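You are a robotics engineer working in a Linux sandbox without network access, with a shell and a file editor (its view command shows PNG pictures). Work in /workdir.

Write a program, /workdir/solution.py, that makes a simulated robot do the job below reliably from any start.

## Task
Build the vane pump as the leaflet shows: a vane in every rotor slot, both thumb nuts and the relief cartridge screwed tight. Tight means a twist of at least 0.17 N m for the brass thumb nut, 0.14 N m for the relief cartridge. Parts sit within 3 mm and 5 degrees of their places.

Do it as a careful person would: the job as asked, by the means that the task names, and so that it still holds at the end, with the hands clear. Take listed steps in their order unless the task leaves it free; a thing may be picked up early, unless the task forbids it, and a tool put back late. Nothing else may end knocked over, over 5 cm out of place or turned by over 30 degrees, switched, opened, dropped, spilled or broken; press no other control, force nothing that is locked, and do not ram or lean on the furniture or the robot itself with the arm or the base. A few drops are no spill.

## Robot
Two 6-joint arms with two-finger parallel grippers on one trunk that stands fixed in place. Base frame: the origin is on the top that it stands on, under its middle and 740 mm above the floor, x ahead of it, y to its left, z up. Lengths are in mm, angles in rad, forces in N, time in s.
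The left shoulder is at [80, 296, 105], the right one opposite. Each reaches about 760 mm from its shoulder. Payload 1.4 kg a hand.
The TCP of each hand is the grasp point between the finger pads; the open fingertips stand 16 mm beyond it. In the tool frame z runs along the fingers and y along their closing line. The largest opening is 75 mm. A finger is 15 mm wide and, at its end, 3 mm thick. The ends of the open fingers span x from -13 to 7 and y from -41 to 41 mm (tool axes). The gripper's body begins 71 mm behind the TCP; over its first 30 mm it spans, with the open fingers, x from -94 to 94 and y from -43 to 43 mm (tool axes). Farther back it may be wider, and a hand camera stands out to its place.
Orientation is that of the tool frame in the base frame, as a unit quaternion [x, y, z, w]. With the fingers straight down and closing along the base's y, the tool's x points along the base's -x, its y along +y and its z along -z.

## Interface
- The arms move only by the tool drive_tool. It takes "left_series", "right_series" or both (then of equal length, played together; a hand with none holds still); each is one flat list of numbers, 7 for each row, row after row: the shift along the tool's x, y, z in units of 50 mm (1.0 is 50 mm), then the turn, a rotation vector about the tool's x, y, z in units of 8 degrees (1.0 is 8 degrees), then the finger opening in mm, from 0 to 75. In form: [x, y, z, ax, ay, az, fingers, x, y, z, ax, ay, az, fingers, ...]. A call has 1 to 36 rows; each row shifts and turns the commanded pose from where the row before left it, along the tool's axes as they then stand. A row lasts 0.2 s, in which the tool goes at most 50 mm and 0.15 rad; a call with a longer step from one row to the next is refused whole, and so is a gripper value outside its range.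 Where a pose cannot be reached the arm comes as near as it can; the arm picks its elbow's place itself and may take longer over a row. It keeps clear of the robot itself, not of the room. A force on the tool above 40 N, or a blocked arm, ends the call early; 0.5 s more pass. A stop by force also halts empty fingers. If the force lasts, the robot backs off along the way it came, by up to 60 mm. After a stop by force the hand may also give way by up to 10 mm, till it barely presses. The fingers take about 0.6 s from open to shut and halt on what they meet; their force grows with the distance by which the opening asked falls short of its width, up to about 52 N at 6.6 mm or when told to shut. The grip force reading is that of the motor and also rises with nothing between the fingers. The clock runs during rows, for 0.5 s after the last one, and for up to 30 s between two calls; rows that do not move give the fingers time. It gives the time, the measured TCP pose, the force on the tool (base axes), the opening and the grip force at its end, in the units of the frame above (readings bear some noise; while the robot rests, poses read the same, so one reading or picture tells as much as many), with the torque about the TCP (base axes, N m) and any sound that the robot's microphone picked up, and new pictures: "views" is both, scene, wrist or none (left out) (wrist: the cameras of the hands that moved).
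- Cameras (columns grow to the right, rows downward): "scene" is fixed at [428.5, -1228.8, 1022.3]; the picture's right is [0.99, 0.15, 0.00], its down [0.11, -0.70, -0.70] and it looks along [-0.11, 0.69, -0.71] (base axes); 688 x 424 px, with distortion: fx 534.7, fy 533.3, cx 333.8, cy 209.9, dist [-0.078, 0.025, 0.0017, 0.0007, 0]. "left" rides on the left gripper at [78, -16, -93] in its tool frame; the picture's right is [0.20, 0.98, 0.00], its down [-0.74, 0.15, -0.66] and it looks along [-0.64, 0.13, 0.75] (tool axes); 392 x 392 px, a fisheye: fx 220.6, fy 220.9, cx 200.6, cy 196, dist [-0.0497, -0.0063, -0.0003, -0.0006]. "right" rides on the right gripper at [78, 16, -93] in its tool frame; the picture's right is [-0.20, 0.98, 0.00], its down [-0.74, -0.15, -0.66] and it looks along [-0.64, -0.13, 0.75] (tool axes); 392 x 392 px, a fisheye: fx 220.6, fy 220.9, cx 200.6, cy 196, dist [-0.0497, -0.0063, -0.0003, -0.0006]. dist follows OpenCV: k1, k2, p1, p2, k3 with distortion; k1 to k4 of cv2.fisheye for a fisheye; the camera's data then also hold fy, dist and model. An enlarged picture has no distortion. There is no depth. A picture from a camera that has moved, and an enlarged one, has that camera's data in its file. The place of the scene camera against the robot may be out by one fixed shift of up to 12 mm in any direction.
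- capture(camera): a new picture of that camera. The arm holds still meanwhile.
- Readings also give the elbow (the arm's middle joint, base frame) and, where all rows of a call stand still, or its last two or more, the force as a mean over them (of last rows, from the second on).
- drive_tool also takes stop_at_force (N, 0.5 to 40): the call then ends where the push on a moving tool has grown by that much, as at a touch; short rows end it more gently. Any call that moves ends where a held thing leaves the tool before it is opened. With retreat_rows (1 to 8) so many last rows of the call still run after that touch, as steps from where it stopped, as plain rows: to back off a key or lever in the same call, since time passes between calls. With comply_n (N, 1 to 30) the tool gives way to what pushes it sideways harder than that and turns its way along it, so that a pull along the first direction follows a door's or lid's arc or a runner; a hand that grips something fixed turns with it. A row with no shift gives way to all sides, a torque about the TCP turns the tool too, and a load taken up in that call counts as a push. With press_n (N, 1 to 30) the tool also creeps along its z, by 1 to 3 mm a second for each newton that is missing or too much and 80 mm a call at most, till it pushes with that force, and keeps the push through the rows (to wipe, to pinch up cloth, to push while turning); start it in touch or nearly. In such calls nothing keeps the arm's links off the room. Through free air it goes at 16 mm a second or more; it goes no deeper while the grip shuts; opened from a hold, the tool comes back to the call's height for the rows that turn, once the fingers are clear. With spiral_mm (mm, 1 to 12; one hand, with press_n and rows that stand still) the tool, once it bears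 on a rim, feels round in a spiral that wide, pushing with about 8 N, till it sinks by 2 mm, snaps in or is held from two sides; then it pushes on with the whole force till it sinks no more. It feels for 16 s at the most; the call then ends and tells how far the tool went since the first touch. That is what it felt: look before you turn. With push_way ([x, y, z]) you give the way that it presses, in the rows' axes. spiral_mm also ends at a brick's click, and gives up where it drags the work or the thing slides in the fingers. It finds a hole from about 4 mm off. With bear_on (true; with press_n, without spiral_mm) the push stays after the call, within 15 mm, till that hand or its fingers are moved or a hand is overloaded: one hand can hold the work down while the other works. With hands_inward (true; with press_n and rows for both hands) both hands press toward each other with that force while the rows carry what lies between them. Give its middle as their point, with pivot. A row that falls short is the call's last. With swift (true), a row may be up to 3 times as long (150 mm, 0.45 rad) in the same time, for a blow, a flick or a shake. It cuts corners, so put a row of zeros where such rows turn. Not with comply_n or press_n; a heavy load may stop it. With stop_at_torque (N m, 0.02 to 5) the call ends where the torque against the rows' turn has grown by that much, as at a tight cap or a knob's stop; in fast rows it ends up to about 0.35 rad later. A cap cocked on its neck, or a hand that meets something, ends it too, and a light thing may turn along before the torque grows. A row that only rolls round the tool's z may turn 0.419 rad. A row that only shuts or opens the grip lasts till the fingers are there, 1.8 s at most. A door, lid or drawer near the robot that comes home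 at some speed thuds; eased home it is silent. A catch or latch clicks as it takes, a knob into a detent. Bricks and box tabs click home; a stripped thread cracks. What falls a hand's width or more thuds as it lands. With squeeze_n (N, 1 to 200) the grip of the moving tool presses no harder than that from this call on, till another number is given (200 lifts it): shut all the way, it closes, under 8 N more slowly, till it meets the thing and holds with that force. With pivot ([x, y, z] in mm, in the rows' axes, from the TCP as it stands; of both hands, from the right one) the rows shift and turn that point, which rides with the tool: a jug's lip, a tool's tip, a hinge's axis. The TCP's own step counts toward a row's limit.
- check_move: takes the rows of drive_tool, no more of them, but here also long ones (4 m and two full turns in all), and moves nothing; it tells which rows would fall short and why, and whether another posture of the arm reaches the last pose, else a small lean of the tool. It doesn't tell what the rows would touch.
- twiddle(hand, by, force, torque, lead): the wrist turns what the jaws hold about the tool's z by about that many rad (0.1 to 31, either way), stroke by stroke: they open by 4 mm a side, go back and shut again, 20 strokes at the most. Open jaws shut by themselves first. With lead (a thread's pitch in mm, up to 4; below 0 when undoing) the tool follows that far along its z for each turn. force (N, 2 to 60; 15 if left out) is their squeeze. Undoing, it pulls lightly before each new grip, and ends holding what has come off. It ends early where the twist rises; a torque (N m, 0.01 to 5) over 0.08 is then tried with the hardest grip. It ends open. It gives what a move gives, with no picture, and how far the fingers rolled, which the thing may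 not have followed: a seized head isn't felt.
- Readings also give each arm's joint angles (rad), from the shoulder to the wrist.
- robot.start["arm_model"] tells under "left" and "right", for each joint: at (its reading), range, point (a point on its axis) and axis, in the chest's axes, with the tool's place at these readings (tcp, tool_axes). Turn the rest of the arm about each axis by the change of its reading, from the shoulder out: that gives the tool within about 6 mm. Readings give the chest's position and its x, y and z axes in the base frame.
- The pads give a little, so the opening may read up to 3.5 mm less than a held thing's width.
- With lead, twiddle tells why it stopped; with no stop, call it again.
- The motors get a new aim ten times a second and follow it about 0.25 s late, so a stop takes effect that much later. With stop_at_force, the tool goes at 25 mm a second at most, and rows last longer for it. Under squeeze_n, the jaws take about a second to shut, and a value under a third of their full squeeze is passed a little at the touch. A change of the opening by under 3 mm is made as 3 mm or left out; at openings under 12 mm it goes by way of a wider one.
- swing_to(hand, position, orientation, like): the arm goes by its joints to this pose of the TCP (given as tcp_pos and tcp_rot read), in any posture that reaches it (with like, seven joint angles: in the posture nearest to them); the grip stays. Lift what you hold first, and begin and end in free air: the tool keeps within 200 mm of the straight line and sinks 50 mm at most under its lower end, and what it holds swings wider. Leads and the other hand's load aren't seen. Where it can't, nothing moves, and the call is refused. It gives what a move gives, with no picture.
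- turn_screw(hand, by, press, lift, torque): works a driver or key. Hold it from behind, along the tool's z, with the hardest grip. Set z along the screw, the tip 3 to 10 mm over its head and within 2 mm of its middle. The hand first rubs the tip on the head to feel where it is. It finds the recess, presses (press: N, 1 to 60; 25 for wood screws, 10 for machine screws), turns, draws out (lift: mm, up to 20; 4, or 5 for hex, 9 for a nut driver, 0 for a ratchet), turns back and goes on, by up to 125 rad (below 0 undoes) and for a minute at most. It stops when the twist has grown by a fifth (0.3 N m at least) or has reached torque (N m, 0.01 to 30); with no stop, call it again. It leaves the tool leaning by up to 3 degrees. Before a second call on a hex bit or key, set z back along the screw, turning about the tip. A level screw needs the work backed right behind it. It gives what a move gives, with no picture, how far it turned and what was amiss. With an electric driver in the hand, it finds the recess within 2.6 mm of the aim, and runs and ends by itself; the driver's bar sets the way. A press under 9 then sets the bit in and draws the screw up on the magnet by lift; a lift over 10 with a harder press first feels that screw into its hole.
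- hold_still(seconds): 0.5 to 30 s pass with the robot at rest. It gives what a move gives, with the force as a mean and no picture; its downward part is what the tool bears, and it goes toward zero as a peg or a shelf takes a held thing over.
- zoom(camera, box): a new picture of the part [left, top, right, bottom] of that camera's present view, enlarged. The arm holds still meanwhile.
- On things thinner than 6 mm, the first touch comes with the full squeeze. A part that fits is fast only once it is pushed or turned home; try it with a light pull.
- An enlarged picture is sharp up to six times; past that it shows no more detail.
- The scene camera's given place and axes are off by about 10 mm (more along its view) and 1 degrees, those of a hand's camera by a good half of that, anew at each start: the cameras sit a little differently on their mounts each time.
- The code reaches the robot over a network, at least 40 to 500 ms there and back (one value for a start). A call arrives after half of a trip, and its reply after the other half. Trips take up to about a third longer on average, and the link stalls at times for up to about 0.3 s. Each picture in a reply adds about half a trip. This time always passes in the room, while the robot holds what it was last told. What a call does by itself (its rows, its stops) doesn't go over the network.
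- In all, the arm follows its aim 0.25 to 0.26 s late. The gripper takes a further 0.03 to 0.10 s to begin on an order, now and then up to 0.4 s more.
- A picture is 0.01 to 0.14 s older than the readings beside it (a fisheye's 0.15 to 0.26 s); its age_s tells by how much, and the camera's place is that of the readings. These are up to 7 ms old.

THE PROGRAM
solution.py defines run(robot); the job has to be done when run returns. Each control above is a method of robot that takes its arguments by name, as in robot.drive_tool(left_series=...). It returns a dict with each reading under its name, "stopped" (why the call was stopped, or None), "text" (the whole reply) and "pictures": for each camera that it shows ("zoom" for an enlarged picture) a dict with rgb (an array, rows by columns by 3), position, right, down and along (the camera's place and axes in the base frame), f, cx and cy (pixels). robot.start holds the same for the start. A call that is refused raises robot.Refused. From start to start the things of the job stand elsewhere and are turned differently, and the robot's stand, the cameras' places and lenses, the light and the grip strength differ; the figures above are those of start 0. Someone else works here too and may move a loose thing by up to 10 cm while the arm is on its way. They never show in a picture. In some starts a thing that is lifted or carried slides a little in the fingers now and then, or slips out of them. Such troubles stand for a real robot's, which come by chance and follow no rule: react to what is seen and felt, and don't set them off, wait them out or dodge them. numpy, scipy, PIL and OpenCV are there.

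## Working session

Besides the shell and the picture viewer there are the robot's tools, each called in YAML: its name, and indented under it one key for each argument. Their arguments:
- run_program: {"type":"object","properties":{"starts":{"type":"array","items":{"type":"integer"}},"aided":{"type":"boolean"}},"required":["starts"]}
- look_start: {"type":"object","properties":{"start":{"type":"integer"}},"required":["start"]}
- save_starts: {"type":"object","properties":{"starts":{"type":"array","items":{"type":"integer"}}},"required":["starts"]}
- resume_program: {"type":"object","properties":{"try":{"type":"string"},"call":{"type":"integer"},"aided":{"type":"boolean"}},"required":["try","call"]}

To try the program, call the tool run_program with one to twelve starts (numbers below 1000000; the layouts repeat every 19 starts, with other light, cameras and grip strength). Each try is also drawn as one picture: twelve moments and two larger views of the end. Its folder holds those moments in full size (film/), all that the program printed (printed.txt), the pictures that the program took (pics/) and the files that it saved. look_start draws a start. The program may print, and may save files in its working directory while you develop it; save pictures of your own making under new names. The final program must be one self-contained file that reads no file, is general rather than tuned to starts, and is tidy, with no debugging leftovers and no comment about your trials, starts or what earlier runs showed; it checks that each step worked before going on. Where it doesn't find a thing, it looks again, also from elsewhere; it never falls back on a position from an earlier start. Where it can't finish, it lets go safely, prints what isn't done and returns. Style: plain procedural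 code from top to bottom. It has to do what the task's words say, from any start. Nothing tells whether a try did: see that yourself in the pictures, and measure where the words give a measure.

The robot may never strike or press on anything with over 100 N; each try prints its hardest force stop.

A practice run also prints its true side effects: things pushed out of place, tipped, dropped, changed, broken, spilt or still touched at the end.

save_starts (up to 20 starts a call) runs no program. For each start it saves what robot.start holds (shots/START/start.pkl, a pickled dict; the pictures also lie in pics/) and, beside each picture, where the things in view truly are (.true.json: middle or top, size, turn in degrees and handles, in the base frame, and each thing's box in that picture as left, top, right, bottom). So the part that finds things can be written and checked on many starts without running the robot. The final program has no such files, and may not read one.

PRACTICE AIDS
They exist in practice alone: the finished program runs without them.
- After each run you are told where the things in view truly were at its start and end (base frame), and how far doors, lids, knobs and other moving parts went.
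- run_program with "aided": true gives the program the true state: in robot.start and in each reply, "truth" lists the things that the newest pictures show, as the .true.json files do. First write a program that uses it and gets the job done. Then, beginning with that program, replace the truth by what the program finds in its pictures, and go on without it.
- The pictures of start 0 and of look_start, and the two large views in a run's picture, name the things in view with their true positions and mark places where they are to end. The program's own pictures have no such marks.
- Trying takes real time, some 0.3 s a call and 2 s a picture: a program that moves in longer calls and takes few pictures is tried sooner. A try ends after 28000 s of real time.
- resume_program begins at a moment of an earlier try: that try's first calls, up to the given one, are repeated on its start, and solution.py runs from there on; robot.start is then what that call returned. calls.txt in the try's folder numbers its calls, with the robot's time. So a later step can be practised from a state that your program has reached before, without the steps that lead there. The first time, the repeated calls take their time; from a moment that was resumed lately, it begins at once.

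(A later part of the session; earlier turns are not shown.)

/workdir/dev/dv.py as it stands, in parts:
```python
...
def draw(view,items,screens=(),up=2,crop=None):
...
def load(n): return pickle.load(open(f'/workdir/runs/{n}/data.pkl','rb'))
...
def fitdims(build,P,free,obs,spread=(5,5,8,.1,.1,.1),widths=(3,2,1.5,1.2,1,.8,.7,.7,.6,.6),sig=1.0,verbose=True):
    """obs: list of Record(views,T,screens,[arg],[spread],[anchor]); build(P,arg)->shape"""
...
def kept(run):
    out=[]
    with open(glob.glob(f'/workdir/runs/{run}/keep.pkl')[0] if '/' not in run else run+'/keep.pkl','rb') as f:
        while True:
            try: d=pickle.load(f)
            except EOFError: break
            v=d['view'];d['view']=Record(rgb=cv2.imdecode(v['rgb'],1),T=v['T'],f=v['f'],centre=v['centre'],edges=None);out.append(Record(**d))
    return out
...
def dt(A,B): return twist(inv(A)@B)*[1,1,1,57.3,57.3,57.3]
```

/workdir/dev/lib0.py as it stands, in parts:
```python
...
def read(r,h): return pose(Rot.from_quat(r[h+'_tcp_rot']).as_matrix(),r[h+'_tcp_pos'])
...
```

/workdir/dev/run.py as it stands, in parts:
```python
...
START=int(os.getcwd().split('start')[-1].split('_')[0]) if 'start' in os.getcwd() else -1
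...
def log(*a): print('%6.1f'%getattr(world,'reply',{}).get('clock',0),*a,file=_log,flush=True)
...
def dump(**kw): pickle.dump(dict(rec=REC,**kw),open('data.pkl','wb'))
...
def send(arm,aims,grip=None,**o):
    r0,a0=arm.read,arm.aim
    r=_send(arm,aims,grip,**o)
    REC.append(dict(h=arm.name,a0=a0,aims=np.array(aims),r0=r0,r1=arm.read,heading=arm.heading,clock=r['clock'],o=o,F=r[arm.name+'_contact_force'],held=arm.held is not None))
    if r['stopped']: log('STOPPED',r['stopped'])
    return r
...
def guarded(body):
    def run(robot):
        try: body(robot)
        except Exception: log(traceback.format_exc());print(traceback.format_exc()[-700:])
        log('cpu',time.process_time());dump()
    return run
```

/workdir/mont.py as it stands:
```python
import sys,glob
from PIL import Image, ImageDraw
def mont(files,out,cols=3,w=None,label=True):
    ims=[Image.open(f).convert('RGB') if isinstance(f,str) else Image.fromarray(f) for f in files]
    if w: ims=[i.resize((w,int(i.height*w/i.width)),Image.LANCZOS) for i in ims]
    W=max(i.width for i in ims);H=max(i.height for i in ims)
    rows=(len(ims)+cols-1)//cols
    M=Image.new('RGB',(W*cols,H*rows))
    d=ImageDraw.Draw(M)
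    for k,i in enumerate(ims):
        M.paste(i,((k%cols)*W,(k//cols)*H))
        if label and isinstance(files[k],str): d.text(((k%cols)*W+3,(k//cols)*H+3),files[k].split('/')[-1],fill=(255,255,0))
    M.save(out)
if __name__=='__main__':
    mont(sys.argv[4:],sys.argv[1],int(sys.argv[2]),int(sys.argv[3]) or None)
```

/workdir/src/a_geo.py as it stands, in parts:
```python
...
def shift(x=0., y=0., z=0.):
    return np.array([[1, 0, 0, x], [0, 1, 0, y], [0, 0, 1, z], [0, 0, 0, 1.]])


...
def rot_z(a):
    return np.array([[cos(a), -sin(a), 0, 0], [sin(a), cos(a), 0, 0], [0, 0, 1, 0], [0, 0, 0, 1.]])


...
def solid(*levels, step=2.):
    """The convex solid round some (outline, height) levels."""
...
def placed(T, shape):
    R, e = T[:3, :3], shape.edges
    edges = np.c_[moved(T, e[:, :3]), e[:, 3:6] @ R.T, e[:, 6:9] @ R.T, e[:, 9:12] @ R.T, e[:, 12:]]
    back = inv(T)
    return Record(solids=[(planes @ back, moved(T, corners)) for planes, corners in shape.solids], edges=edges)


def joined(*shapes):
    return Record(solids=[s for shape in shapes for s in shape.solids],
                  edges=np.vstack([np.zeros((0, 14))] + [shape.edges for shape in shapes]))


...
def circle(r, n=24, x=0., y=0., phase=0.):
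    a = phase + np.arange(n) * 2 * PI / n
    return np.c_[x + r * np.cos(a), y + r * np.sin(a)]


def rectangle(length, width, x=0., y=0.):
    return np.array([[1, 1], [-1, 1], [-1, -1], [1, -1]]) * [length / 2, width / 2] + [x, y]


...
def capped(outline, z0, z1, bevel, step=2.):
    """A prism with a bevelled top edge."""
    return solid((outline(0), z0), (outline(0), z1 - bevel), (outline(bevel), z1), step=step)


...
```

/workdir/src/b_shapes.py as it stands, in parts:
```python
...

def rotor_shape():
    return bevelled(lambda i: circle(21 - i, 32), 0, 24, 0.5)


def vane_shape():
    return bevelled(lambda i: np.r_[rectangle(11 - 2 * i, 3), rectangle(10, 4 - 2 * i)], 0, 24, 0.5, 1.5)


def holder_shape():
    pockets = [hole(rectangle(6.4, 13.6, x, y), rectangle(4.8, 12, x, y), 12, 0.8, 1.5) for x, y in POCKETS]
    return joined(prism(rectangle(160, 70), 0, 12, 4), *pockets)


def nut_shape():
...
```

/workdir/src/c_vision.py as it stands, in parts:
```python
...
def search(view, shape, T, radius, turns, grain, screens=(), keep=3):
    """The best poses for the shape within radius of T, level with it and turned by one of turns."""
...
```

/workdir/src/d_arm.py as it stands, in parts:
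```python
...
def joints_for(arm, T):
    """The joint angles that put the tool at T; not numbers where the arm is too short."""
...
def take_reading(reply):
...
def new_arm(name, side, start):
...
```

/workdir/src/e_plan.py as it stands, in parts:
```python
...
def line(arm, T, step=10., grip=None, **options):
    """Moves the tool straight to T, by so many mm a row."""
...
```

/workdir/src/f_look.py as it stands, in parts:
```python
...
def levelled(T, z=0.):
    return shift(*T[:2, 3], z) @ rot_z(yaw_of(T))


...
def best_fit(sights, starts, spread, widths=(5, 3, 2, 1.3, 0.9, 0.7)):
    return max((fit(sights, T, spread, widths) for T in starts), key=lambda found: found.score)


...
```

run_program:
  starts: [1,7,16]

```text
start 1: the program ran to its end; ended at 126 s after 49 calls; force stops 0; side effects: none; picture: runs/010_start1/film.png
truly, at the start (base frame, mm): bronze port plate middle [317.0, 173.0, 4.0], turned -5.0 degrees; cam ring middle [424.0, 68.0, 12.0], turned -161.0 degrees; slotted rotor middle [189.0, -61.0, 12.0], turned 152.0 degrees; pump vane middle [211.0, -313.0, 16.0], turned -1.0 degrees; pump vane middle [211.0, -353.0, 16.0], turned -1.0 degrees; pump vane middle [210.0, -393.0, 16.0], turned -1.0 degrees; pump vane middle [210.0, -433.0, 16.0], turned -1.0 degrees; pump vane middle [251.0, -313.0, 16.0], turned -1.0 degrees; pump vane middle [251.0, -353.0, 16.0], turned -1.0 degrees; pump vane middle [250.0, -393.0, 16.0], turned -1.0 degrees; pump vane middle [250.0, -433.0, 16.0], turned -1.0 degrees; clear pump cover middle [345.0, 316.0, 6.0], turned -149.0 degrees; brass thumb nut middle [219.0, -157.0, 7.0], turned 33.0 degrees; brass thumb nut middle [380.0, -145.0, 7.0], turned 39.0 degrees; relief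 cartridge middle [397.0, -297.0, 13.0], turned 148.0 degrees; vane holder middle [230.0, -373.0, 6.0], turned -91.0 degrees
truly, at the end (base frame, mm): bronze port plate middle [317.0, 173.0, 4.0], turned -5.0 degrees; cam ring middle [424.0, 68.0, 12.0], turned -161.0 degrees; slotted rotor middle [189.0, -61.0, 12.0], turned 152.0 degrees; pump vane middle [211.0, -313.0, 16.0], turned -1.0 degrees; pump vane middle [210.0, -393.0, 16.0], turned -1.0 degrees; pump vane middle [251.0, -313.0, 16.0], turned -1.0 degrees; clear pump cover middle [345.0, 316.0, 6.0], turned -149.0 degrees; brass thumb nut middle [219.0, -157.0, 7.0], turned 33.0 degrees; brass thumb nut middle [380.0, -145.0, 7.0], turned 39.0 degrees; relief cartridge middle [397.0, -297.0, 13.0], turned 148.0 degrees; vane holder middle [230.0, -373.0, 6.0], turned -91.0 degrees

start 7: the program ran to its end; ended at 132 s after 49 calls; force stops 0; side effects: none; picture: runs/010_start7/film.png
truly, at the start (base frame, mm): bronze port plate middle [172.0, -101.0, 4.0], turned -104.0 degrees; cam ring middle [238.0, 18.0, 12.0], turned 137.0 degrees; slotted rotor middle [471.0, -187.0, 12.0], turned -52.0 degrees; pump vane middle [384.0, -363.0, 16.0], turned 19.0 degrees; pump vane middle [397.0, -400.0, 16.0], turned 19.0 degrees; pump vane middle [410.0, -438.0, 16.0], turned 19.0 degrees; pump vane middle [423.0, -476.0, 16.0], turned 19.0 degrees; pump vane middle [421.0, -349.0, 16.0], turned 19.0 degrees; pump vane middle [435.0, -387.0, 16.0], turned 19.0 degrees; pump vane middle [448.0, -425.0, 16.0], turned 19.0 degrees; pump vane middle [461.0, -463.0, 16.0], turned 19.0 degrees; clear pump cover middle [105.0, 134.0, 6.0], turned 30.0 degrees; brass thumb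 nut middle [544.0, -515.0, 7.0], turned 62.0 degrees; brass thumb nut middle [266.0, -329.0, 7.0], turned -168.0 degrees; relief cartridge middle [669.0, -485.0, 13.0], turned 26.0 degrees; vane holder middle [422.0, -413.0, 6.0], turned -71.0 degrees
truly, at the end (base frame, mm): bronze port plate middle [172.0, -101.0, 4.0], turned -104.0 degrees; cam ring middle [238.0, 18.0, 12.0], turned 137.0 degrees; slotted rotor middle [471.0, -187.0, 12.0], turned -52.0 degrees; pump vane middle [384.0, -363.0, 16.0], turned 19.0 degrees; pump vane middle [397.0, -400.0, 16.0], turned 19.0 degrees; pump vane middle [410.0, -438.0, 16.0], turned 19.0 degrees; pump vane middle [423.0, -476.0, 16.0], turned 19.0 degrees; pump vane middle [421.0, -349.0, 16.0], turned 19.0 degrees; pump vane middle [435.0, -387.0, 16.0], turned 19.0 degrees; pump vane middle [448.0, -425.0, 16.0], turned 19.0 degrees; pump vane middle [461.0, -463.0, 16.0], turned 19.0 degrees; clear pump cover middle [105.0, 134.0, 6.0], turned 30.0 degrees; brass thumb nut middle [544.0, -515.0, 7.0], turned 62.0 degrees; brass thumb nut middle [266.0, -329.0, 7.0], turned -168.0 degrees; relief cartridge middle [669.0, -485.0, 13.0], turned 26.0 degrees; vane holder middle [422.0, -413.0, 6.0], turned -71.0 degrees

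start 16: the program ran to its end; ended at 125 s after 49 calls; force stops 0; side effects: none; picture: runs/010_start16/film.png
truly, at the start (base frame, mm): bronze port plate middle [212.0, 244.0, 4.0], turned -89.0 degrees; cam ring middle [521.0, 364.0, 12.0], turned -61.0 degrees; slotted rotor middle [446.0, 126.0, 12.0], turned -36.0 degrees; pump vane middle [178.0, 89.0, 16.0], turned -38.0 degrees; pump vane middle [154.0, 57.0, 16.0], turned -38.0 degrees; pump vane middle [129.0, 26.0, 16.0], turned -38.0 degrees; pump vane middle [104.0, -6.0, 16.0], turned -38.0 degrees; pump vane middle [210.0, 64.0, 16.0], turned -38.0 degrees; pump vane middle [185.0, 33.0, 16.0], turned -38.0 degrees; pump vane middle [160.0, 1.0, 16.0], turned -38.0 degrees; pump vane middle [136.0, -30.0, 16.0], turned -38.0 degrees; clear pump cover middle [758.0, 373.0, 6.0], turned 31.0 degrees; brass thumb nut middle [92.0, 155.0, 7.0], turned 38.0 degrees; brass thumb nut middle [335.0, -151.0, 7.0], turned -146.0 degrees; relief cartridge middle [416.0, 48.0, 13.0], turned -26.0 degrees; cartridge holder middle [170.0, -134.0, 9.0], turned -135.0 degrees
truly, at the end (base frame, mm): bronze port plate middle [212.0, 244.0, 4.0], turned -89.0 degrees; cam ring middle [521.0, 364.0, 12.0], turned -61.0 degrees; slotted rotor middle [446.0, 126.0, 12.0], turned -36.0 degrees; pump vane middle [178.0, 89.0, 16.0], turned -38.0 degrees; pump vane middle [154.0, 57.0, 16.0], turned -38.0 degrees; pump vane middle [129.0, 26.0, 16.0], turned -38.0 degrees; pump vane middle [104.0, -6.0, 16.0], turned -38.0 degrees; pump vane middle [210.0, 64.0, 16.0], turned -38.0 degrees; pump vane middle [185.0, 33.0, 16.0], turned -38.0 degrees; pump vane middle [160.0, 1.0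, 16.0], turned -38.0 degrees; pump vane middle [136.0, -30.0, 16.0], turned -38.0 degrees; clear pump cover middle [758.0, 373.0, 6.0], turned 31.0 degrees; brass thumb nut middle [92.0, 155.0, 7.0], turned 38.0 degrees; brass thumb nut middle [335.0, -151.0, 7.0], turned -146.0 degrees; relief cartridge middle [416.0, 48.0, 13.0], turned -26.0 degrees; cartridge holder middle [170.0, -134.0, 9.0], turned -135.0 degrees
```

```bash
cd /workdir; cat runs/010_*/log.txt | cut -c1-260; python - <<'E'
exec(open('/workdir/dev/dv.py').read())
K=[k for r in ('010_start1','010_start16') for k in kept(r) if k.tag=='rotor']
print(len(K));mont([k.view.rgb for k in K[:3]+K[-1:]],'v/a.png',4)
E
```

```text
  27.1 pumps [('0.38', 843, array([312., -85.,  33.]), -88), ('0.16', 407, array([704.,  19.,   2.]), 162), ('0.38', 1744, array([302., -55.,   7.]), -87), ('0.34', 1563, array([299., -33.,   5.]), -88)]
  27.1 leafs [('0.26', 758, array([ 577., -137.,   30.]), -87), ('0.39', 1007, array([518., -41.,  19.]), -87), ('0.49', 1992, array([520., -28.,   4.]), -88)]
  34.4 #4 pump r f449 score 0.48 len 4564 [-4.66  0.67  5.53  2.07  0.06  0.32]
  41.0 #5 pump r f419 score 0.54 len 4732 [ 1.47 -2.38 -1.24 -0.23  0.31  0.06]
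  50.4 #6 pump r f457 score 0.49 len 5098 [ 2.52  1.71 -0.32  0.73 -0.08  0.09]
  55.7 #7 pump r f381 score 0.46 len 5178 [-1.59  1.06  2.19  0.15  0.45  0.14]
  61.7 #8 pump r f436 score 0.47 len 5452 [ 0.67 -1.79 -0.03 -0.38  0.13 -0.09]
  72.7 #9 pump r f452 score 0.51 len 5219 [ 1.62  0.09 -0.22 -0.1  -0.12  0.19]
  72.7 calibrated 6 [287.48 -54.59  -1.56] [  2.06   6.01  19.    15.53  25.22 -50.2   -1.05  -0.85  -2.21]
 125.8 cpu 14.847974589
  24.8 pumps [('0.41', 1891, array([363., 209., -20.]), -132), ('0.28', 514, array([406., 170.,  14.]), -139), ('0.41', 1765, array([369., 148.,   7.]), -135)]
  24.8 leafs [('0.31', 1016, array([516., 137.,  -5.]), -130), ('0.40', 800, array([569.,  42.,  22.]), -143), ('0.60', 2467, array([547.,  27.,   9.]), -140)]
  31.8 #4 pump l f446 score 0.59 len 4113 [ 10.04  10.92 -14.97  -4.73  -2.49   0.41]
  38.6 #5 pump l f409 score 0.53 len 4680 [-0.74 -1.09  1.92 -0.54  0.32  0.12]
  48.9 #6 pump l f492 score 0.58 len 4950 [-0.64  3.2   1.5   0.46  0.35 -0.21]
  54.2 #7 pump l f443 score 0.59 len 4753 [ 1.79  0.09 -1.06 -0.67 -0.37  0.01]
  59.8 #8 pump l f400 score 0.59 len 5178 [-0.49 -0.91  0.34 -0.    0.07  0.01]
  71.0 #9 pump l f480 score 0.53 len 5524 [ 1.85  0.43 -0.18  0.04 -0.12 -0.28]
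  71.0 calibrated 6 [402.73 178.14  -2.33] [  4.6   12.77 -17.41 -78.42  -0.03 -40.02  -0.75  -0.57   1.11]
 125.0 cpu 16.16584976
  26.3 pumps [('0.32', 510, array([ 324., -214.,   15.]), -47), ('0.30', 1919, array([ 334., -185.,    8.]), -46), ('0.35', 1717, array([ 325., -179.,    3.]), -45)]
  26.3 leafs [('0.28', 1037, array([ 538., -153.,    6.]), -36), ('0.30', 1129, array([ 531., -118.,   19.]), -37), ('0.55', 2461, array([ 523., -108.,    5.]), -36)]
  34.2 #4 pump r f457 score 0.38 len 4461 [13.78 -0.08  2.58  0.8  -2.72 -0.4 ]
  41.2 #5 pump r f445 score 0.39 len 5421 [-1.55 -0.51 -1.07  0.18 -0.1  -0.09]
  51.0 #6 pump r f471 score 0.41 len 4985 [ 1.42 -1.89 -1.13 -0.16 -0.42  0.21]
  56.8 #7 pump r f444 score 0.40 len 5909 [-0.1   0.75  0.88  0.52 -0.09 -0.16]
  63.1 #8 pump r f381 score 0.46 len 4518 [-1.38 -0.87 -0.19 -0.01  0.34 -0.21]
  75.8 #9 pump r f451 score 0.37 len 5518 [ 0.88 -1.19 -0.1  -0.02 -0.09  0.16]
  75.8 calibrated 6 [ 313.25 -181.74   -0.8 ] [ -0.99  -2.8   14.41  29.68  43.16 -13.27  -0.81  -0.93   1.12]
 132.1 cpu 13.674124817
14
```

View /workdir/v/a.png

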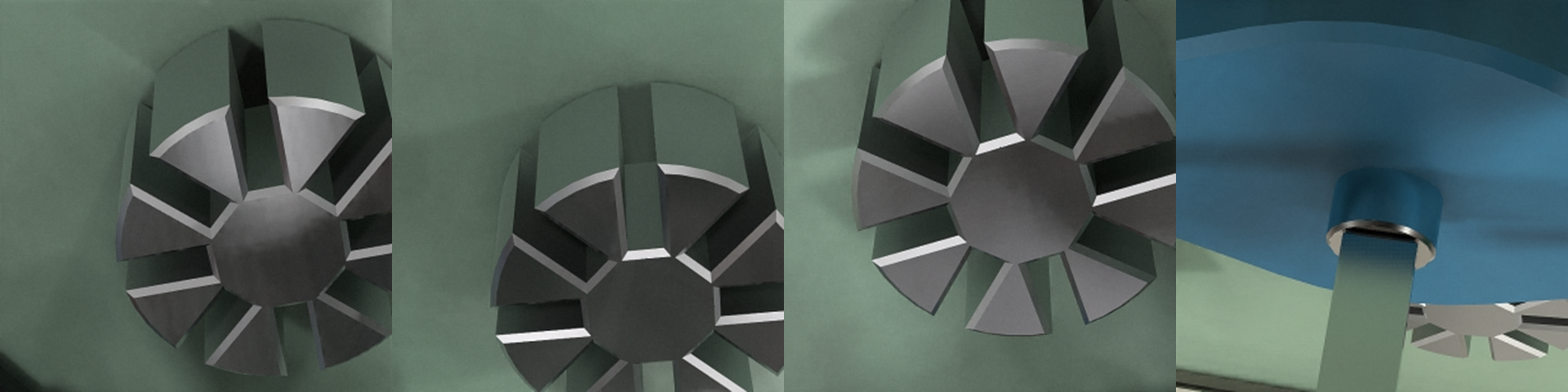

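```bash
cd /workdir; cat > dev/t15.py <<'E'
exec(open('/workdir/dev/dv.py').read())
def build(P,arg=None):
    def land(i):
        h=P['w']/2+i;r=P['r']-(i>0)*P['co'];a=PI/8-np.arcsin(h/r);A=np.linspace(-a,a,4)
        return np.r_[[[h/sin(PI/8),0]],r*np.c_[np.cos(A),np.sin(A)]]
    one=solid((land(0),0),(land(0),24-P['d']),(land(P['c']),24),step=1.5)
    hub=solid((circle(P['a']/cos(PI/8),8,phase=PI/8),0),(circle(P['a']/cos(PI/8),8,phase=PI/8),24-P['dh']),(circle((P['a']-P['ch'])/cos(PI/8),8,phase=PI/8),24),step=1.5)
    S=joined(hub,*[placed(rot_z((k+.5)*PI/4),one) for k in range(8)])
    e=S.edges;S.edges=e[e[:,2]>0.5]
    return S
P=dict(w=4.8,r=21,c=1,co=1,d=1,a=9.6,ch=1,dh=1)
obs=[]
for r in ('010_start1','010_start7'):
  for k in kept(r):
    if k.tag!='rotor': continue
    b=search(k.view,build(P),k.T,20,np.arange(-5,5)*4.5*DEG,.3)
    f=best_fit([(k.view,build(P),[])],[T for _,T in b],[3,3,3,.01,.01,.1],(10,7,5,3,2,1.3,.9))
    print(r,'%.2f %.2f'%(b[0][0],f.score),dt(k.T,f.T),(f.T-k.T)[:3,3])
    if f.score>.2: obs.append(Record(views=[k.view],T=f.T,screens=[],anchor=levelled(f.T),spread=(3,3,1.,.005,.005,.1)))
P=fitdims(build,P,list(P),obs,widths=(4,3,2,1.5,1.2,1,.8,.7,.7))
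print([round(o.score,2) for o in obs])
mont([draw(o.views[0],[(build(P),o.T)],up=2)[150:720,200:780] for o in obs[1:3]],'v/a.png',2)
E
python dev/t15.py
```

```text
010_start1 0.24 0.34 [10.8  -1.59  1.31 -0.91 -0.7   0.44] [-8.79  6.47  1.31]
010_start1 0.23 0.35 [11.4  -1.1   1.68 -0.2  -0.38  0.47] [-9.55  6.33  1.68]
010_start1 0.29 0.31 [ 9.36 -1.13  1.37 -0.84  0.23  0.48] [-7.73  5.39  1.37]
010_start1 0.26 0.35 [10.51 -1.11  1.49 -0.64 -0.29  0.29] [-8.76  5.91  1.49]
010_start1 0.31 0.33 [ 9.16 -0.22  1.26  0.16  0.2   0.57] [-7.98  4.49  1.26]
010_start1 0.30 0.36 [11.22  0.73  0.86  0.15 -0.69  0.3 ] [-10.25   4.62   0.86]
010_start1 0.30 0.38 [ 9.3  -1.68  3.51 -0.63 -0.42  0.68] [-7.43  5.85  3.51]
010_start7 0.17 0.29 [-10.72   0.05   3.49   0.72  -0.36  -1.47] [-6.56  8.48  3.49]
010_start7 0.16 0.28 [-11.86  -1.45   3.53   0.42   0.44  -1.13] [-8.45  8.46  3.53]
010_start7 0.23 0.29 [-8.95 -0.44  3.06  0.12 -0.7  -1.2 ] [-5.86  6.79  3.06]
010_start7 0.18 0.30 [-11.6   -2.81   3.68   0.08  -0.04  -0.98] [-9.35  7.41  3.68]
010_start7 0.19 0.23 [-8.88 -2.17  2.39 -0.21 -0.33 -0.78] [-7.18  5.66  2.39]
010_start7 0.21 0.29 [-11.11  -1.54   3.37  -0.13  -0.52  -1.53] [-8.05  7.8   3.37]
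010_start7 0.30 0.33 [-10.1   -1.41   3.79   0.25  -0.26  -1.18] [-7.33  7.09  3.79]
score 0.556 w=4.63(0.01) r=21.41(0.04) c=0.82(0.00) co=0.83(0.00) d=0.90(0.01) a=9.19(0.02) ch=0.83(0.01) dh=0.89(0.01)
[np.float64(0.57), np.float64(0.59), np.float64(0.59), np.float64(0.55), np.float64(0.62), np.float64(0.65), np.float64(0.65), np.float64(0.47), np.float64(0.48), np.float64(0.53), np.float64(0.48), np.float64(0.41), np.float64(0.54), np.float64(0.65)]
```

View /workdir/v/a.png

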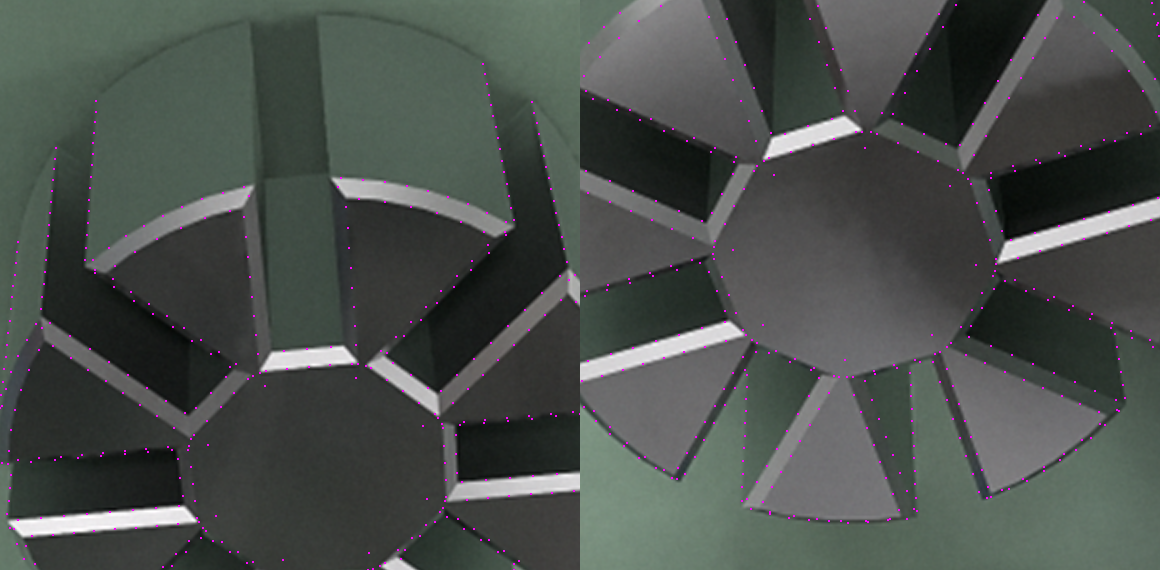

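```bash
cd /workdir; python - <<'E'
s=open('src/b_shapes.py').read()
a=s.index('def rotor_shape');b=s.index('def vane_shape')
s=s[:a]+'''def rotor_shape():
    def land(inset):
        half, r = 2.29 + inset, 21 - inset
        a = np.linspace(-1, 1, 4) * (PI / 8 - np.arcsin(half / r))
        return np.r_[[[half / sin(PI / 8), 0]], r * np.c_[np.cos(a), np.sin(a)]]

    hub = capped(lambda i: circle((9 - i) / cos(PI / 8), 8, phase=PI / 8), 0, 24, 0.82, 1.5)
    shape = joined(hub, *[placed(rot_z((k + 0.5) * PI / 4), capped(land, 0, 24, 0.82, 1.5)) for k in range(8)])
    shape.edges = shape.edges[shape.edges[:, 2] > 0.5]
    return shape


'''+s[b:]
open('src/b_shapes.py','w').write(s)
E
cat > dev/t16.py <<'E'
exec(open('/workdir/dev/dv.py').read())
np.set_printoptions(precision=1)
for r in sys.argv[1:]:
    R=load(r)['rec']
    for h in ('left','right'):
        L=np.array([np.r_[(x['aims'][-1]-x['r1'])*1e3,x['heading'],x['r1']-x['r0']] for x in R if x['h']==h and len(x['aims'])>4])
        if len(L)<8: continue
        out=[]
        for j in range(6):
            ok=abs(L[:,12+j])>0.02
            p,m=L[ok&(L[:,6+j]>0),j],L[ok&(L[:,6+j]<0),j]
            out.append('%+.1f(%.1f)/%+.1f(%.1f)'%(p.mean(),p.std(),m.mean(),m.std()))
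        print(r,h,len(L),*out)
E
python dev/t16.py 010_start1 010_start7 010_start16
```

```text
010_start1 right 16 +4.9(3.1)/-7.3(2.0) +9.9(4.6)/-16.3(5.0) +11.1(1.4)/-10.4(3.7) +4.6(3.9)/-8.2(2.6) +5.3(9.2)/-12.8(1.9) +10.9(2.7)/-12.1(4.1)
010_start7 right 16 +5.2(2.1)/-5.2(1.8) +11.8(8.4)/-19.4(7.5) +14.9(3.0)/-9.7(4.3) +4.5(2.7)/-10.0(3.4) +8.5(3.0)/-10.4(1.4) +7.8(3.4)/-8.9(2.3)
010_start16 left 16 +4.1(3.1)/-6.9(1.5) +15.4(8.6)/-14.6(7.0) +7.2(7.7)/-19.6(9.5) +11.0(2.7)/-9.4(5.1) +7.4(7.1)/-8.6(4.4) +12.1(4.0)/-9.5(3.0)
```

```bash
cd /workdir; cat > solution.py <<'E'
exec(open('/workdir/dev/run.py').read())
def body(robot):
    np.set_printoptions(precision=1)
    world.robot, world.things = robot, []
    world.belief = np.zeros(21)
    world.arms = [new_arm('left', 1, robot.start), new_arm('right', -1, robot.start)]
    take_reading(robot.start)
    arm=world.arms[1]
    q=joints_for(arm,shift(*arm.base[:2],110)@rot_z(-1.0)@shift(300)@rot_z(0.5)@DOWN)
    def go(a,n=2,tag=''):
        r0,a0=arm.read,arm.aim;send(arm,[a]*n);log(tag,'daim',(a-a0)*1e3,'moved',(arm.read-r0)*1e3,'lag',(a-arm.read)*1e3)
    go(q-0.06,3);go(q,3)
    go(q,3,'same');take_reading(robot.hold_still(seconds=2));go(q,1,'same')
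    for k in range(8): go(arm.aim+0.002,1,'+2')
    for k in range(12): go(arm.aim-0.004,1,'-4')
    for j in range(6):
        for k in range(2): go(arm.aim-0.005*np.eye(6)[j],2,'j%d'%j)
    go(arm.aim+FRICTION,2,'centre')
    for j in range(6):
        go(arm.aim+(0.005+FRICTION)*np.eye(6)[j],2,'j%d'%j)
        go(arm.aim-FRICTION*np.eye(6)[j],2,'j%d back'%j)
    for k in range(4):
        s=(-1)**k;a=arm.aim
        send(arm,[a+s*0.006*i for i in range(1,11)]);go(arm.aim,1,'slow')
run=guarded(body)
E
```

```text
(no output)
```

run_program:
  starts: [1]
  aided: true

```text
start 1: the program ran to its end; ended at 61 s after 58 calls; force stops 0; side effects: none; picture: runs/011_start1/film.png
truly, at the start (base frame, mm): bronze port plate middle [317.0, 173.0, 4.0], turned -5.0 degrees; cam ring middle [424.0, 68.0, 12.0], turned -161.0 degrees; slotted rotor middle [189.0, -61.0, 12.0], turned 152.0 degrees; pump vane middle [211.0, -313.0, 16.0], turned -1.0 degrees; pump vane middle [211.0, -353.0, 16.0], turned -1.0 degrees; pump vane middle [210.0, -393.0, 16.0], turned -1.0 degrees; pump vane middle [210.0, -433.0, 16.0], turned -1.0 degrees; pump vane middle [251.0, -313.0, 16.0], turned -1.0 degrees; pump vane middle [251.0, -353.0, 16.0], turned -1.0 degrees; pump vane middle [250.0, -393.0, 16.0], turned -1.0 degrees; pump vane middle [250.0, -433.0, 16.0], turned -1.0 degrees; clear pump cover middle [345.0, 316.0, 6.0], turned -149.0 degrees; brass thumb nut middle [219.0, -157.0, 7.0], turned 33.0 degrees; brass thumb nut middle [380.0, -145.0, 7.0], turned 39.0 degrees; relief cartridge middle [397.0, -297.0, 13.0], turned 148.0 degrees; vane holder middle [230.0, -373.0, 6.0], turned -91.0 degrees
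truly, at the end (base frame, mm): bronze port plate middle [317.0, 173.0, 4.0], turned -5.0 degrees; cam ring middle [424.0, 68.0, 12.0], turned -161.0 degrees; slotted rotor middle [189.0, -61.0, 12.0], turned 152.0 degrees; pump vane middle [211.0, -313.0, 16.0], turned -1.0 degrees; pump vane middle [211.0, -353.0, 16.0], turned -1.0 degrees; pump vane middle [210.0, -393.0, 16.0], turned -1.0 degrees; pump vane middle [210.0, -433.0, 16.0], turned -1.0 degrees; pump vane middle [251.0, -313.0, 16.0], turned -1.0 degrees; pump vane middle [251.0, -353.0, 16.0], turned -1.0 degrees; pump vane middle [250.0, -393.0, 16.0], turned -1.0 degrees; pump vane middle [250.0, -433.0, 16.0], turned -1.0 degrees; clear pump cover middle [345.0, 316.0, 6.0], turned -149.0 degrees; brass thumb nut middle [219.0, -157.0, 7.0], turned 33.0 degrees; brass thumb nut middle [380.0, -145.0, 7.0], turned 39.0 degrees; relief cartridge middle [397.0, -297.0, 13.0], turned 148.0 degrees; vane holder middle [230.0, -373.0, 6.0], turned -91.0 degrees
```

```bash
cd /workdir; cat runs/011_start1/log.txt | sed 's/  */ /g' | cut -c1-200
```

```text
 2.0 daim [ 91.2 -190. 142.4 -133.9 -49.8 -694.2] moved [ 83.7 -169.2 126.2 -121. -39. -684.7] lag [ 7.5 -20.8 16.3 -12.8 -10.8 -9.5]
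 3.3 daim [60. 60. 60. 60. 60. 60.] moved [62.9 29.6 67.5 34.9 40. 37.1] lag [ 4.6 9.6 8.8 12.2 9.2 13.4]
 4.5 same daim [0. 0. 0. 0. 0. 0.] moved [ 0.1 0.4 -0.2 0.7 -0. -0.1] lag [ 4.5 9.1 9. 11.5 9.2 13.5]
 7.9 same daim [0. 0. 0. 0. 0. 0.] moved [0. 0. 0. 0. 0. 0.] lag [ 4.4 8.4 8.6 10.6 9.2 13.6]
 8.6 +2 daim [2. 2. 2. 2. 2. 2.] moved [ 0.7 -1.4 2.7 4.8 -0. -0.7] lag [ 5.7 11.8 7.9 7.9 11.2 16.3]
 9.4 +2 daim [2. 2. 2. 2. 2. 2.] moved [-0.6 -0.1 1.3 0.8 4. 9.6] lag [ 8.3 13.9 8.6 9. 9.2 8.7]
 10.2 +2 daim [2. 2. 2. 2. 2. 2.] moved [1.1 1.7 3.6 0.7 2. 1.9] lag [ 9.2 14.2 7. 10.3 9.2 8.8]
 11.0 +2 daim [2. 2. 2. 2. 2. 2.] moved [ 5.5 2.1 -1.5 6.4 0. 1.5] lag [ 5.7 14.1 10.6 5.9 11.2 9.3]
 11.7 +2 daim [2. 2. 2. 2. 2. 2.] moved [ 0.9 0.2 3.9 -0. 1. 0.1] lag [ 6.8 15.9 8.7 7.9 12.2 11.2]
 12.5 +2 daim [2. 2. 2. 2. 2. 2.] moved [ 1.1 2.9 0.8 0.3 -0. -1.1] lag [ 7.7 15. 10. 9.6 14.2 14.3]
 13.3 +2 daim [2. 2. 2. 2. 2. 2.] moved [1.3 0.6 1.3 2.1 2. 6.7] lag [ 8.4 16.4 10.6 9.5 14.2 9.6]
 14.1 +2 daim [2. 2. 2. 2. 2. 2.] moved [3.3 0.1 3.5 1.4 2. 0.7] lag [ 7.1 18.3 9.2 10.1 14.2 10.9]
 14.8 -4 daim [-4. -4. -4. -4. -4. -4.] moved [-0.4 3.2 -0.1 1.9 -0. 0.4] lag [ 3.5 11.1 5.3 4.2 10.2 6.5]
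 15.6 -4 daim [-4. -4. -4. -4. -4. -4.] moved [-1.4 -0.1 0.1 -0. -0. -0.6] lag [0.9 7.3 1.1 0.2 6.2 3.1]
 16.4 -4 daim [-4. -4. -4. -4. -4. -4.] moved [-2.9 0.8 -2.1 1.3 0. -0.1] lag [-0.2 2.5 -0.8 -5.1 2.2 -0.8]
 17.1 -4 daim [-4. -4. -4. -4. -4. -4.] moved [-1. 0.1 -1.2 0. -0. 0. ] lag [-3.2 -1.6 -3.7 -9.1 -1.8 -4.8]
 17.9 -4 daim [-4. -4. -4. -4. -4. -4.] moved [ 0.5 0.3 0.3 -2.6 -2. -1.5] lag [ -7.7 -5.9 -8. -10.5 -3.8 -7.3]
 18.7 -4 daim [-4. -4. -4. -4. -4. -4.] moved [-0.9 -1.7 0.7 -7. -2. 0.9] lag [-10.7 -8.2 -12.7 -7.5 -5.8 -12.3]
 19.5 -4 daim [-4. -4. -4. -4. -4. -4.] moved [-6.1 -0.6 -0.1 -3.3 -3. -4.9] lag [ -8.6 -11.6 -16.6 -8.2 -6.8 -11.4]
 20.2 -4 daim [-4. -4. -4. -4. -4. -4.] moved [-6.2 -0.7 -3.4 -2.8 -2. -4.8] lag [ -6.4 -14.8 -17.2 -9.4 -8.8 -10.6]
 21.0 -4 daim [-4. -4. -4. -4. -4. -4.] moved [-2.4 0.1 -5.3 -5.9 -5. -2.6] lag [ -8.1 -18.9 -15.9 -7.5 -7.8 -11.9]
 21.8 -4 daim [-4. -4. -4. -4. -4. -4.] moved [-7.8 1.7 -8.6 0.9 -2. -2.2] lag [ -4.2 -24.7 -11.3 -12.4 -9.8 -13.8]
 22.6 -4 daim [-4. -4. -4. -4. -4. -4.] moved [ 0.1 -3.5 -4.1 -3.4 -7. -7.1] lag [ -8.3 -25.2 -11.3 -13. -6.8 -10.7]
 23.4 -4 daim [-4. -4. -4. -4. -4. -4.] moved [ -7.9 -14.5 0.5 -9. 0. -1.1] lag [ -4.5 -14.7 -15.7 -7.9 -10.8 -13.5]
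 24.3 j0 daim [-5. 0. 0. 0. 0. 0.] moved [-1.6 0.3 -1.9 -0.4 -1. -7.4] lag [ -7.9 -15. -13.9 -7.6 -9.8 -6.1]
 25.3 j0 daim [-5. 0. 0. 0. 0. 0.] moved [-5.3 -0.1 -0.3 0.4 -2. 2.3] lag [ -7.6 -14.9 -13.6 -8. -7.8 -8.4]
 26.3 j1 daim [ 0. -5. 0. 0. 0. 0.] moved [-0.3 0.3 -0.7 0.4 0. -1.7] lag [ -7.3 -20.2 -12.9 -8.3 -7.8 -6.7]
 27.3 j1 daim [ 0. -5. 0. 0. 0. 0.] moved [-0.1 -5.2 -1.1 0.3 0. 0.1] lag [ -7.2 -19.9 -11.8 -8.6 -7.8 -6.8]
 28.2 j2 daim [ 0. 0. -5. 0. 0. 0.] moved [-1.1 0.1 -2.2 0.2 -0.1 -0.9] lag [ -6.1 -20. -14.6 -8.8 -7.8 -5.9]
 29.2 j2 daim [ 0. 0. -5. 0. 0. 0.] moved [ 0.3 0.2 -10.7 -0.5 -0. -2.3] lag [ -6.4 -20.3 -8.9 -8.2 -7.8 -3.6]
 30.2 j3 daim [ 0. 0. 0. -5. 0. 0.] moved [-0.3 -5.2 -0.1 -7.7 0. 2.3] lag [ -6.1 -15.1 -8.8 -5.5 -7.8 -5.9]
 31.2 j3 daim [ 0. 0. 0. -5. 0. 0.] moved [-0.1 0.2 -0.3 0.1 0. 0.1] lag [ -6. -15.3 -8.5 -10.6 -7.8 -6. ]
 32.1 j4 daim [ 0. 0. 0. 0. -5. 0.] moved [-0.3 0.1 -0.4 0.3 0. 0.3] lag [ -5.7 -15.4 -8.2 -10.9 -12.8 -6.3]
 33.1 j4 daim [ 0. 0. 0. 0. -5. 0.] moved [-3. -1. 0.6 -6.6 -9. -0. ] lag [ -2.7 -14.4 -8.7 -4.2 -8.8 -6.3]
 34.1 j5 daim [ 0. 0. 0. 0. 0. -5.] moved [ 0.1 -0.5 0.1 -0.6 -2. -0.1] lag [ -2.8 -13.9 -8.9 -3.6 -6.8 -11.2]
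 35.1 j5 daim [ 0. 0. 0. 0. 0. -5.] moved [ 0.1 0.3 -0.7 0.4 -0. -4.1] lag [ -3. -14.2 -8.2 -4. -6.8 -12. ]
 36.1 centre daim [ 4.5 16.5 13.5 9. 10. 12. ] moved [ 1.6 -0.3 2. -0.7 1.9 -0.6] lag [-0.1 2.6 3.3 5.7 1.3 0.6]
 37.0 j0 daim [9.5 0. 0. 0. 0. 0. ] moved [ 2.9 0.1 -0.5 0.3 0.1 1.1] lag [ 6.5 2.5 3.7 5.4 1.2 -0.5]
 38.0 j0 back daim [-4.5 0. 0. 0. 0. 0. ] moved [-0.3 0.1 -0.1 0. 0. 0.3] lag [ 2.3 2.4 3.8 5.4 1.1 -0.8]
 39.0 j1 daim [ 0. 21.5 0. 0. 0. 0. ] moved [-0.9 3.4 1.1 -0.4 -0.1 -1.1] lag [ 3.2 20.5 2.7 5.8 1.3 0.3]
 40.0 j1 back daim [ 0. -16.5 0. 0. 0. 0. ] moved [ 1. -0.2 -0.6 0.8 0.1 1. ] lag [ 2.2 4.2 3.3 5.1 1.2 -0.7]
 41.0 j2 daim [ 0. 0. 18.5 0. 0. 0. ] moved [-1.2 2.6 3.8 2.7 -0.1 -0.8] lag [ 3.4 1.6 18.1 2.4 1.2 0.1]
 41.9 j2 back daim [ 0. 0. -13.5 0. 0. 0. ] moved [ 0.5 -1.2 1.1 -0.9 -0. -0.5] lag [2.9 2.8 3.5 3.3 1.3 0.6]
 42.9 j3 daim [ 0. 0. 0. 14. 0. 0.] moved [-2.8 0.1 -0.9 9.7 2.1 0.8] lag [ 5.7 2.7 4.4 7.6 -0.8 -0.2]
 43.9 j3 back daim [ 0. 0. 0. -9. 0. 0.] moved [ 0.3 0.3 0.2 -0.5 -0. -0.3] lag [ 5.4 2.3 4.2 -0.9 -0.8 0.1]
 44.9 j4 daim [ 0. 0. 0. 0. 15. 0.] moved [-0.2 -1.3 0.8 -1.5 7. 0.2] lag [ 5.5 3.7 3.3 0.6 7.2 -0. ]
 45.9 j4 back daim [ 0. 0. 0. 0. -10. 0.] moved [ 2. 1.1 -0.8 1.7 -2. 0. ] lag [ 3.6 2.6 4.2 -1.2 -0.8 -0.1]
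 46.8 j5 daim [ 0. 0. 0. 0. 0. 17.] moved [ 1.1 -0.2 0.3 -0.1 0.1 6.9] lag [ 2.5 2.8 3.9 -1.1 -0.9 10. ]
 47.8 j5 back daim [ 0. 0. 0. 0. 0. -12.] moved [-1.3 0.1 -0.2 0.1 -0.1 -2.7] lag [ 3.8 2.7 4.1 -1.1 -0.8 0.7]
 51.2 slow daim [0. 0. 0. 0. 0. 0.] moved [ 0.2 0.1 0.4 1.4 0. -0.2] lag [ 6.2 12.2 19.3 2.1 10.2 9.3]
 54.6 slow daim [0. 0. 0. 0. 0. 0.] moved [-0.4 -7.2 0.7 -5.5 0. -1.6] lag [ -8.2 -18.2 -11. -8.2 -9.8 -9.3]
 57.9 slow daim [0. 0. 0. 0. 0. 0.] moved [0.2 2.7 0.7 4.7 0. 2.8] lag [ 9.7 15.8 5.4 8.4 10.2 6.8]
 61.3 slow daim [0. 0. 0. 0. 0. 0.] moved [-0.2 0.2 -0.6 -0.6 0. 0.2] lag [ -5.3 -17. -18.7 -8.7 -9.8 -16.2]
 61.3 cpu 0.681313872
```

```bash
cd /workdir; cat > solution.py <<'E'
exec(open('/workdir/dev/run.py').read())
def body(robot):
    world.robot, world.things = robot, []
    world.belief = np.zeros(21)
    world.arms = [new_arm('left', 1, robot.start), new_arm('right', -1, robot.start)]
    take_reading(robot.start)
    arm=world.arms[1]
    q=joints_for(arm,shift(*arm.base[:2],110)@rot_z(-1.0)@shift(290)@rot_z(0.5)@DOWN)
    send(arm,[q]*3)
    rng=np.random.default_rng(START);D=[]
    F=np.array([6,16,12,9,10,11])/1000
    for k in range(210):
        mode=k%3
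        off=(q-arm.read)/0.02
        s=np.where(rng.random(6)<0.5+off.clip(-.5,.5),1,-1)*(rng.random(6)<0.6)
        L=s*F*rng.uniform(0.8,2.4,6);c=arm.read.copy()
        send(arm,[[c+L,c],[c+L,c+L,c],[c+L,c+L]][mode])
        D.append((mode,L,arm.read-c))
    pickle.dump(D,open('pulse.pkl','wb'))
run=guarded(body)
E
cat > dev/t17.py <<'E'
import pickle,glob,sys,numpy as np,cv2
im=np.full((3*260,6*260,3),255,np.uint8)
F=np.array([6,16,12,9,10,11])/1000
for f,col in zip(sorted(glob.glob(f'/workdir/runs/{sys.argv[1]}_*/pulse.pkl')),[(0,0,255),(255,0,0),(0,150,0)]):
    D=pickle.load(open(f,'rb'))
    for m,L,d in D:
        for j in range(6):
            cv2.circle(im,(int(j*260+130+L[j]/F[j]*50),int(m*260+130-d[j]*1000*6)),2,col,-1)
    print(np.array([np.where(L==0,d,np.nan) for m,L,d in D]).__class__, np.nanstd([np.where(L==0,d,np.nan) for m,L,d in D],axis=0)*1000)
for m in range(3):
    for j in range(6):
        cv2.rectangle(im,(j*260,m*260),(j*260+260,m*260+260),(0,0,0))
        for k in (-2,-1,0,1,2): cv2.line(im,(j*260+130+50*k,m*260),(j*260+130+50*k,m*260+260),(200,200,200));cv2.line(im,(j*260,m*260+130+k*60),(j*260+260,m*260+130+k*60),(200,200,200))
cv2.imwrite('/workdir/v/a.png',im)
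E
```

```text
(no output)
```

run_program:
  starts: [1,10]
  aided: true

```text
start 1: the program ran to its end; ended at 222 s after 211 calls; force stops 0; side effects: none; picture: runs/012_start1/film.png
truly, at the start (base frame, mm): bronze port plate middle [317.0, 173.0, 4.0], turned -5.0 degrees; cam ring middle [424.0, 68.0, 12.0], turned -161.0 degrees; slotted rotor middle [189.0, -61.0, 12.0], turned 152.0 degrees; pump vane middle [211.0, -313.0, 16.0], turned -1.0 degrees; pump vane middle [211.0, -353.0, 16.0], turned -1.0 degrees; pump vane middle [210.0, -393.0, 16.0], turned -1.0 degrees; pump vane middle [210.0, -433.0, 16.0], turned -1.0 degrees; pump vane middle [251.0, -313.0, 16.0], turned -1.0 degrees; pump vane middle [251.0, -353.0, 16.0], turned -1.0 degrees; pump vane middle [250.0, -393.0, 16.0], turned -1.0 degrees; pump vane middle [250.0, -433.0, 16.0], turned -1.0 degrees; clear pump cover middle [345.0, 316.0, 6.0], turned -149.0 degrees; brass thumb nut middle [219.0, -157.0, 7.0], turned 33.0 degrees; brass thumb nut middle [380.0, -145.0, 7.0], turned 39.0 degrees; relief cartridge middle [397.0, -297.0, 13.0], turned 148.0 degrees; vane holder middle [230.0, -373.0, 6.0], turned -91.0 degrees
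truly, at the end (base frame, mm): bronze port plate middle [317.0, 173.0, 4.0], turned -5.0 degrees; cam ring middle [424.0, 68.0, 12.0], turned -161.0 degrees; slotted rotor middle [189.0, -61.0, 12.0], turned 152.0 degrees; pump vane middle [211.0, -313.0, 16.0], turned -1.0 degrees; pump vane middle [211.0, -353.0, 16.0], turned -1.0 degrees; pump vane middle [210.0, -393.0, 16.0], turned -1.0 degrees; pump vane middle [210.0, -433.0, 16.0], turned -1.0 degrees; pump vane middle [251.0, -313.0, 16.0], turned -1.0 degrees; pump vane middle [251.0, -353.0, 16.0], turned -1.0 degrees; pump vane middle [250.0, -393.0, 16.0], turned -1.0 degrees; pump vane middle [250.0, -433.0, 16.0], turned -1.0 degrees; clear pump cover middle [345.0, 316.0, 6.0], turned -149.0 degrees; brass thumb nut middle [219.0, -157.0, 7.0], turned 33.0 degrees; brass thumb nut middle [380.0, -145.0, 7.0], turned 39.0 degrees; relief cartridge middle [397.0, -297.0, 13.0], turned 148.0 degrees; vane holder middle [230.0, -373.0, 6.0], turned -91.0 degrees

start 10: the program ran to its end; ended at 225 s after 211 calls; force stops 0; side effects: none; picture: runs/012_start10/film.png
truly, at the start (base frame, mm): bronze port plate middle [75.0, -147.0, 4.0], turned -45.0 degrees; cam ring middle [391.0, 36.0, 12.0], turned 84.0 degrees; slotted rotor middle [215.0, -37.0, 12.0], turned -40.0 degrees; pump vane middle [171.0, -388.0, 16.0], turned 1.0 degrees; pump vane middle [172.0, -428.0, 16.0], turned 1.0 degrees; pump vane middle [173.0, -468.0, 16.0], turned 1.0 degrees; pump vane middle [174.0, -508.0, 16.0], turned 1.0 degrees; pump vane middle [211.0, -387.0, 16.0], turned 1.0 degrees; pump vane middle [212.0, -427.0, 16.0], turned 1.0 degrees; pump vane middle [213.0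, -467.0, 16.0], turned 1.0 degrees; pump vane middle [214.0, -507.0, 16.0], turned 1.0 degrees; clear pump cover middle [464.0, 144.0, 6.0], turned -6.0 degrees; brass thumb nut middle [400.0, -154.0, 7.0], turned -50.0 degrees; brass thumb nut middle [400.0, -308.0, 7.0], turned 10.0 degrees; relief cartridge middle [468.0, -449.0, 13.0], turned 56.0 degrees; vane holder middle [193.0, -447.0, 6.0], turned -89.0 degrees
truly, at the end (base frame, mm): bronze port plate middle [75.0, -147.0, 4.0], turned -45.0 degrees; cam ring middle [391.0, 36.0, 12.0], turned 84.0 degrees; slotted rotor middle [215.0, -37.0, 12.0], turned -40.0 degrees; pump vane middle [171.0, -388.0, 16.0], turned 1.0 degrees; pump vane middle [172.0, -428.0, 16.0], turned 1.0 degrees; pump vane middle [173.0, -468.0, 16.0], turned 1.0 degrees; pump vane middle [174.0, -508.0, 16.0], turned 1.0 degrees; pump vane middle [211.0, -387.0, 16.0], turned 1.0 degrees; pump vane middle [212.0, -427.0, 16.0], turned 1.0 degrees; pump vane middle [213.0, -467.0, 16.0], turned 1.0 degrees; pump vane middle [214.0, -507.0, 16.0], turned 1.0 degrees; clear pump cover middle [464.0, 144.0, 6.0], turned -6.0 degrees; brass thumb nut middle [400.0, -154.0, 7.0], turned -50.0 degrees; brass thumb nut middle [400.0, -308.0, 7.0], turned 10.0 degrees; relief cartridge middle [468.0, -449.0, 13.0], turned 56.0 degrees; vane holder middle [193.0, -447.0, 6.0], turned -89.0 degrees
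```

```bash
cd /workdir; python dev/t17.py 012
```

```text
<class 'numpy.ndarray'> [1.20486994 0.89726139 0.96540124 1.48118032 0.98152831 0.93803006]
<class 'numpy.ndarray'> [1.0146373  1.17455268 1.22800844 1.32918902 1.17646647 0.98249064]
```

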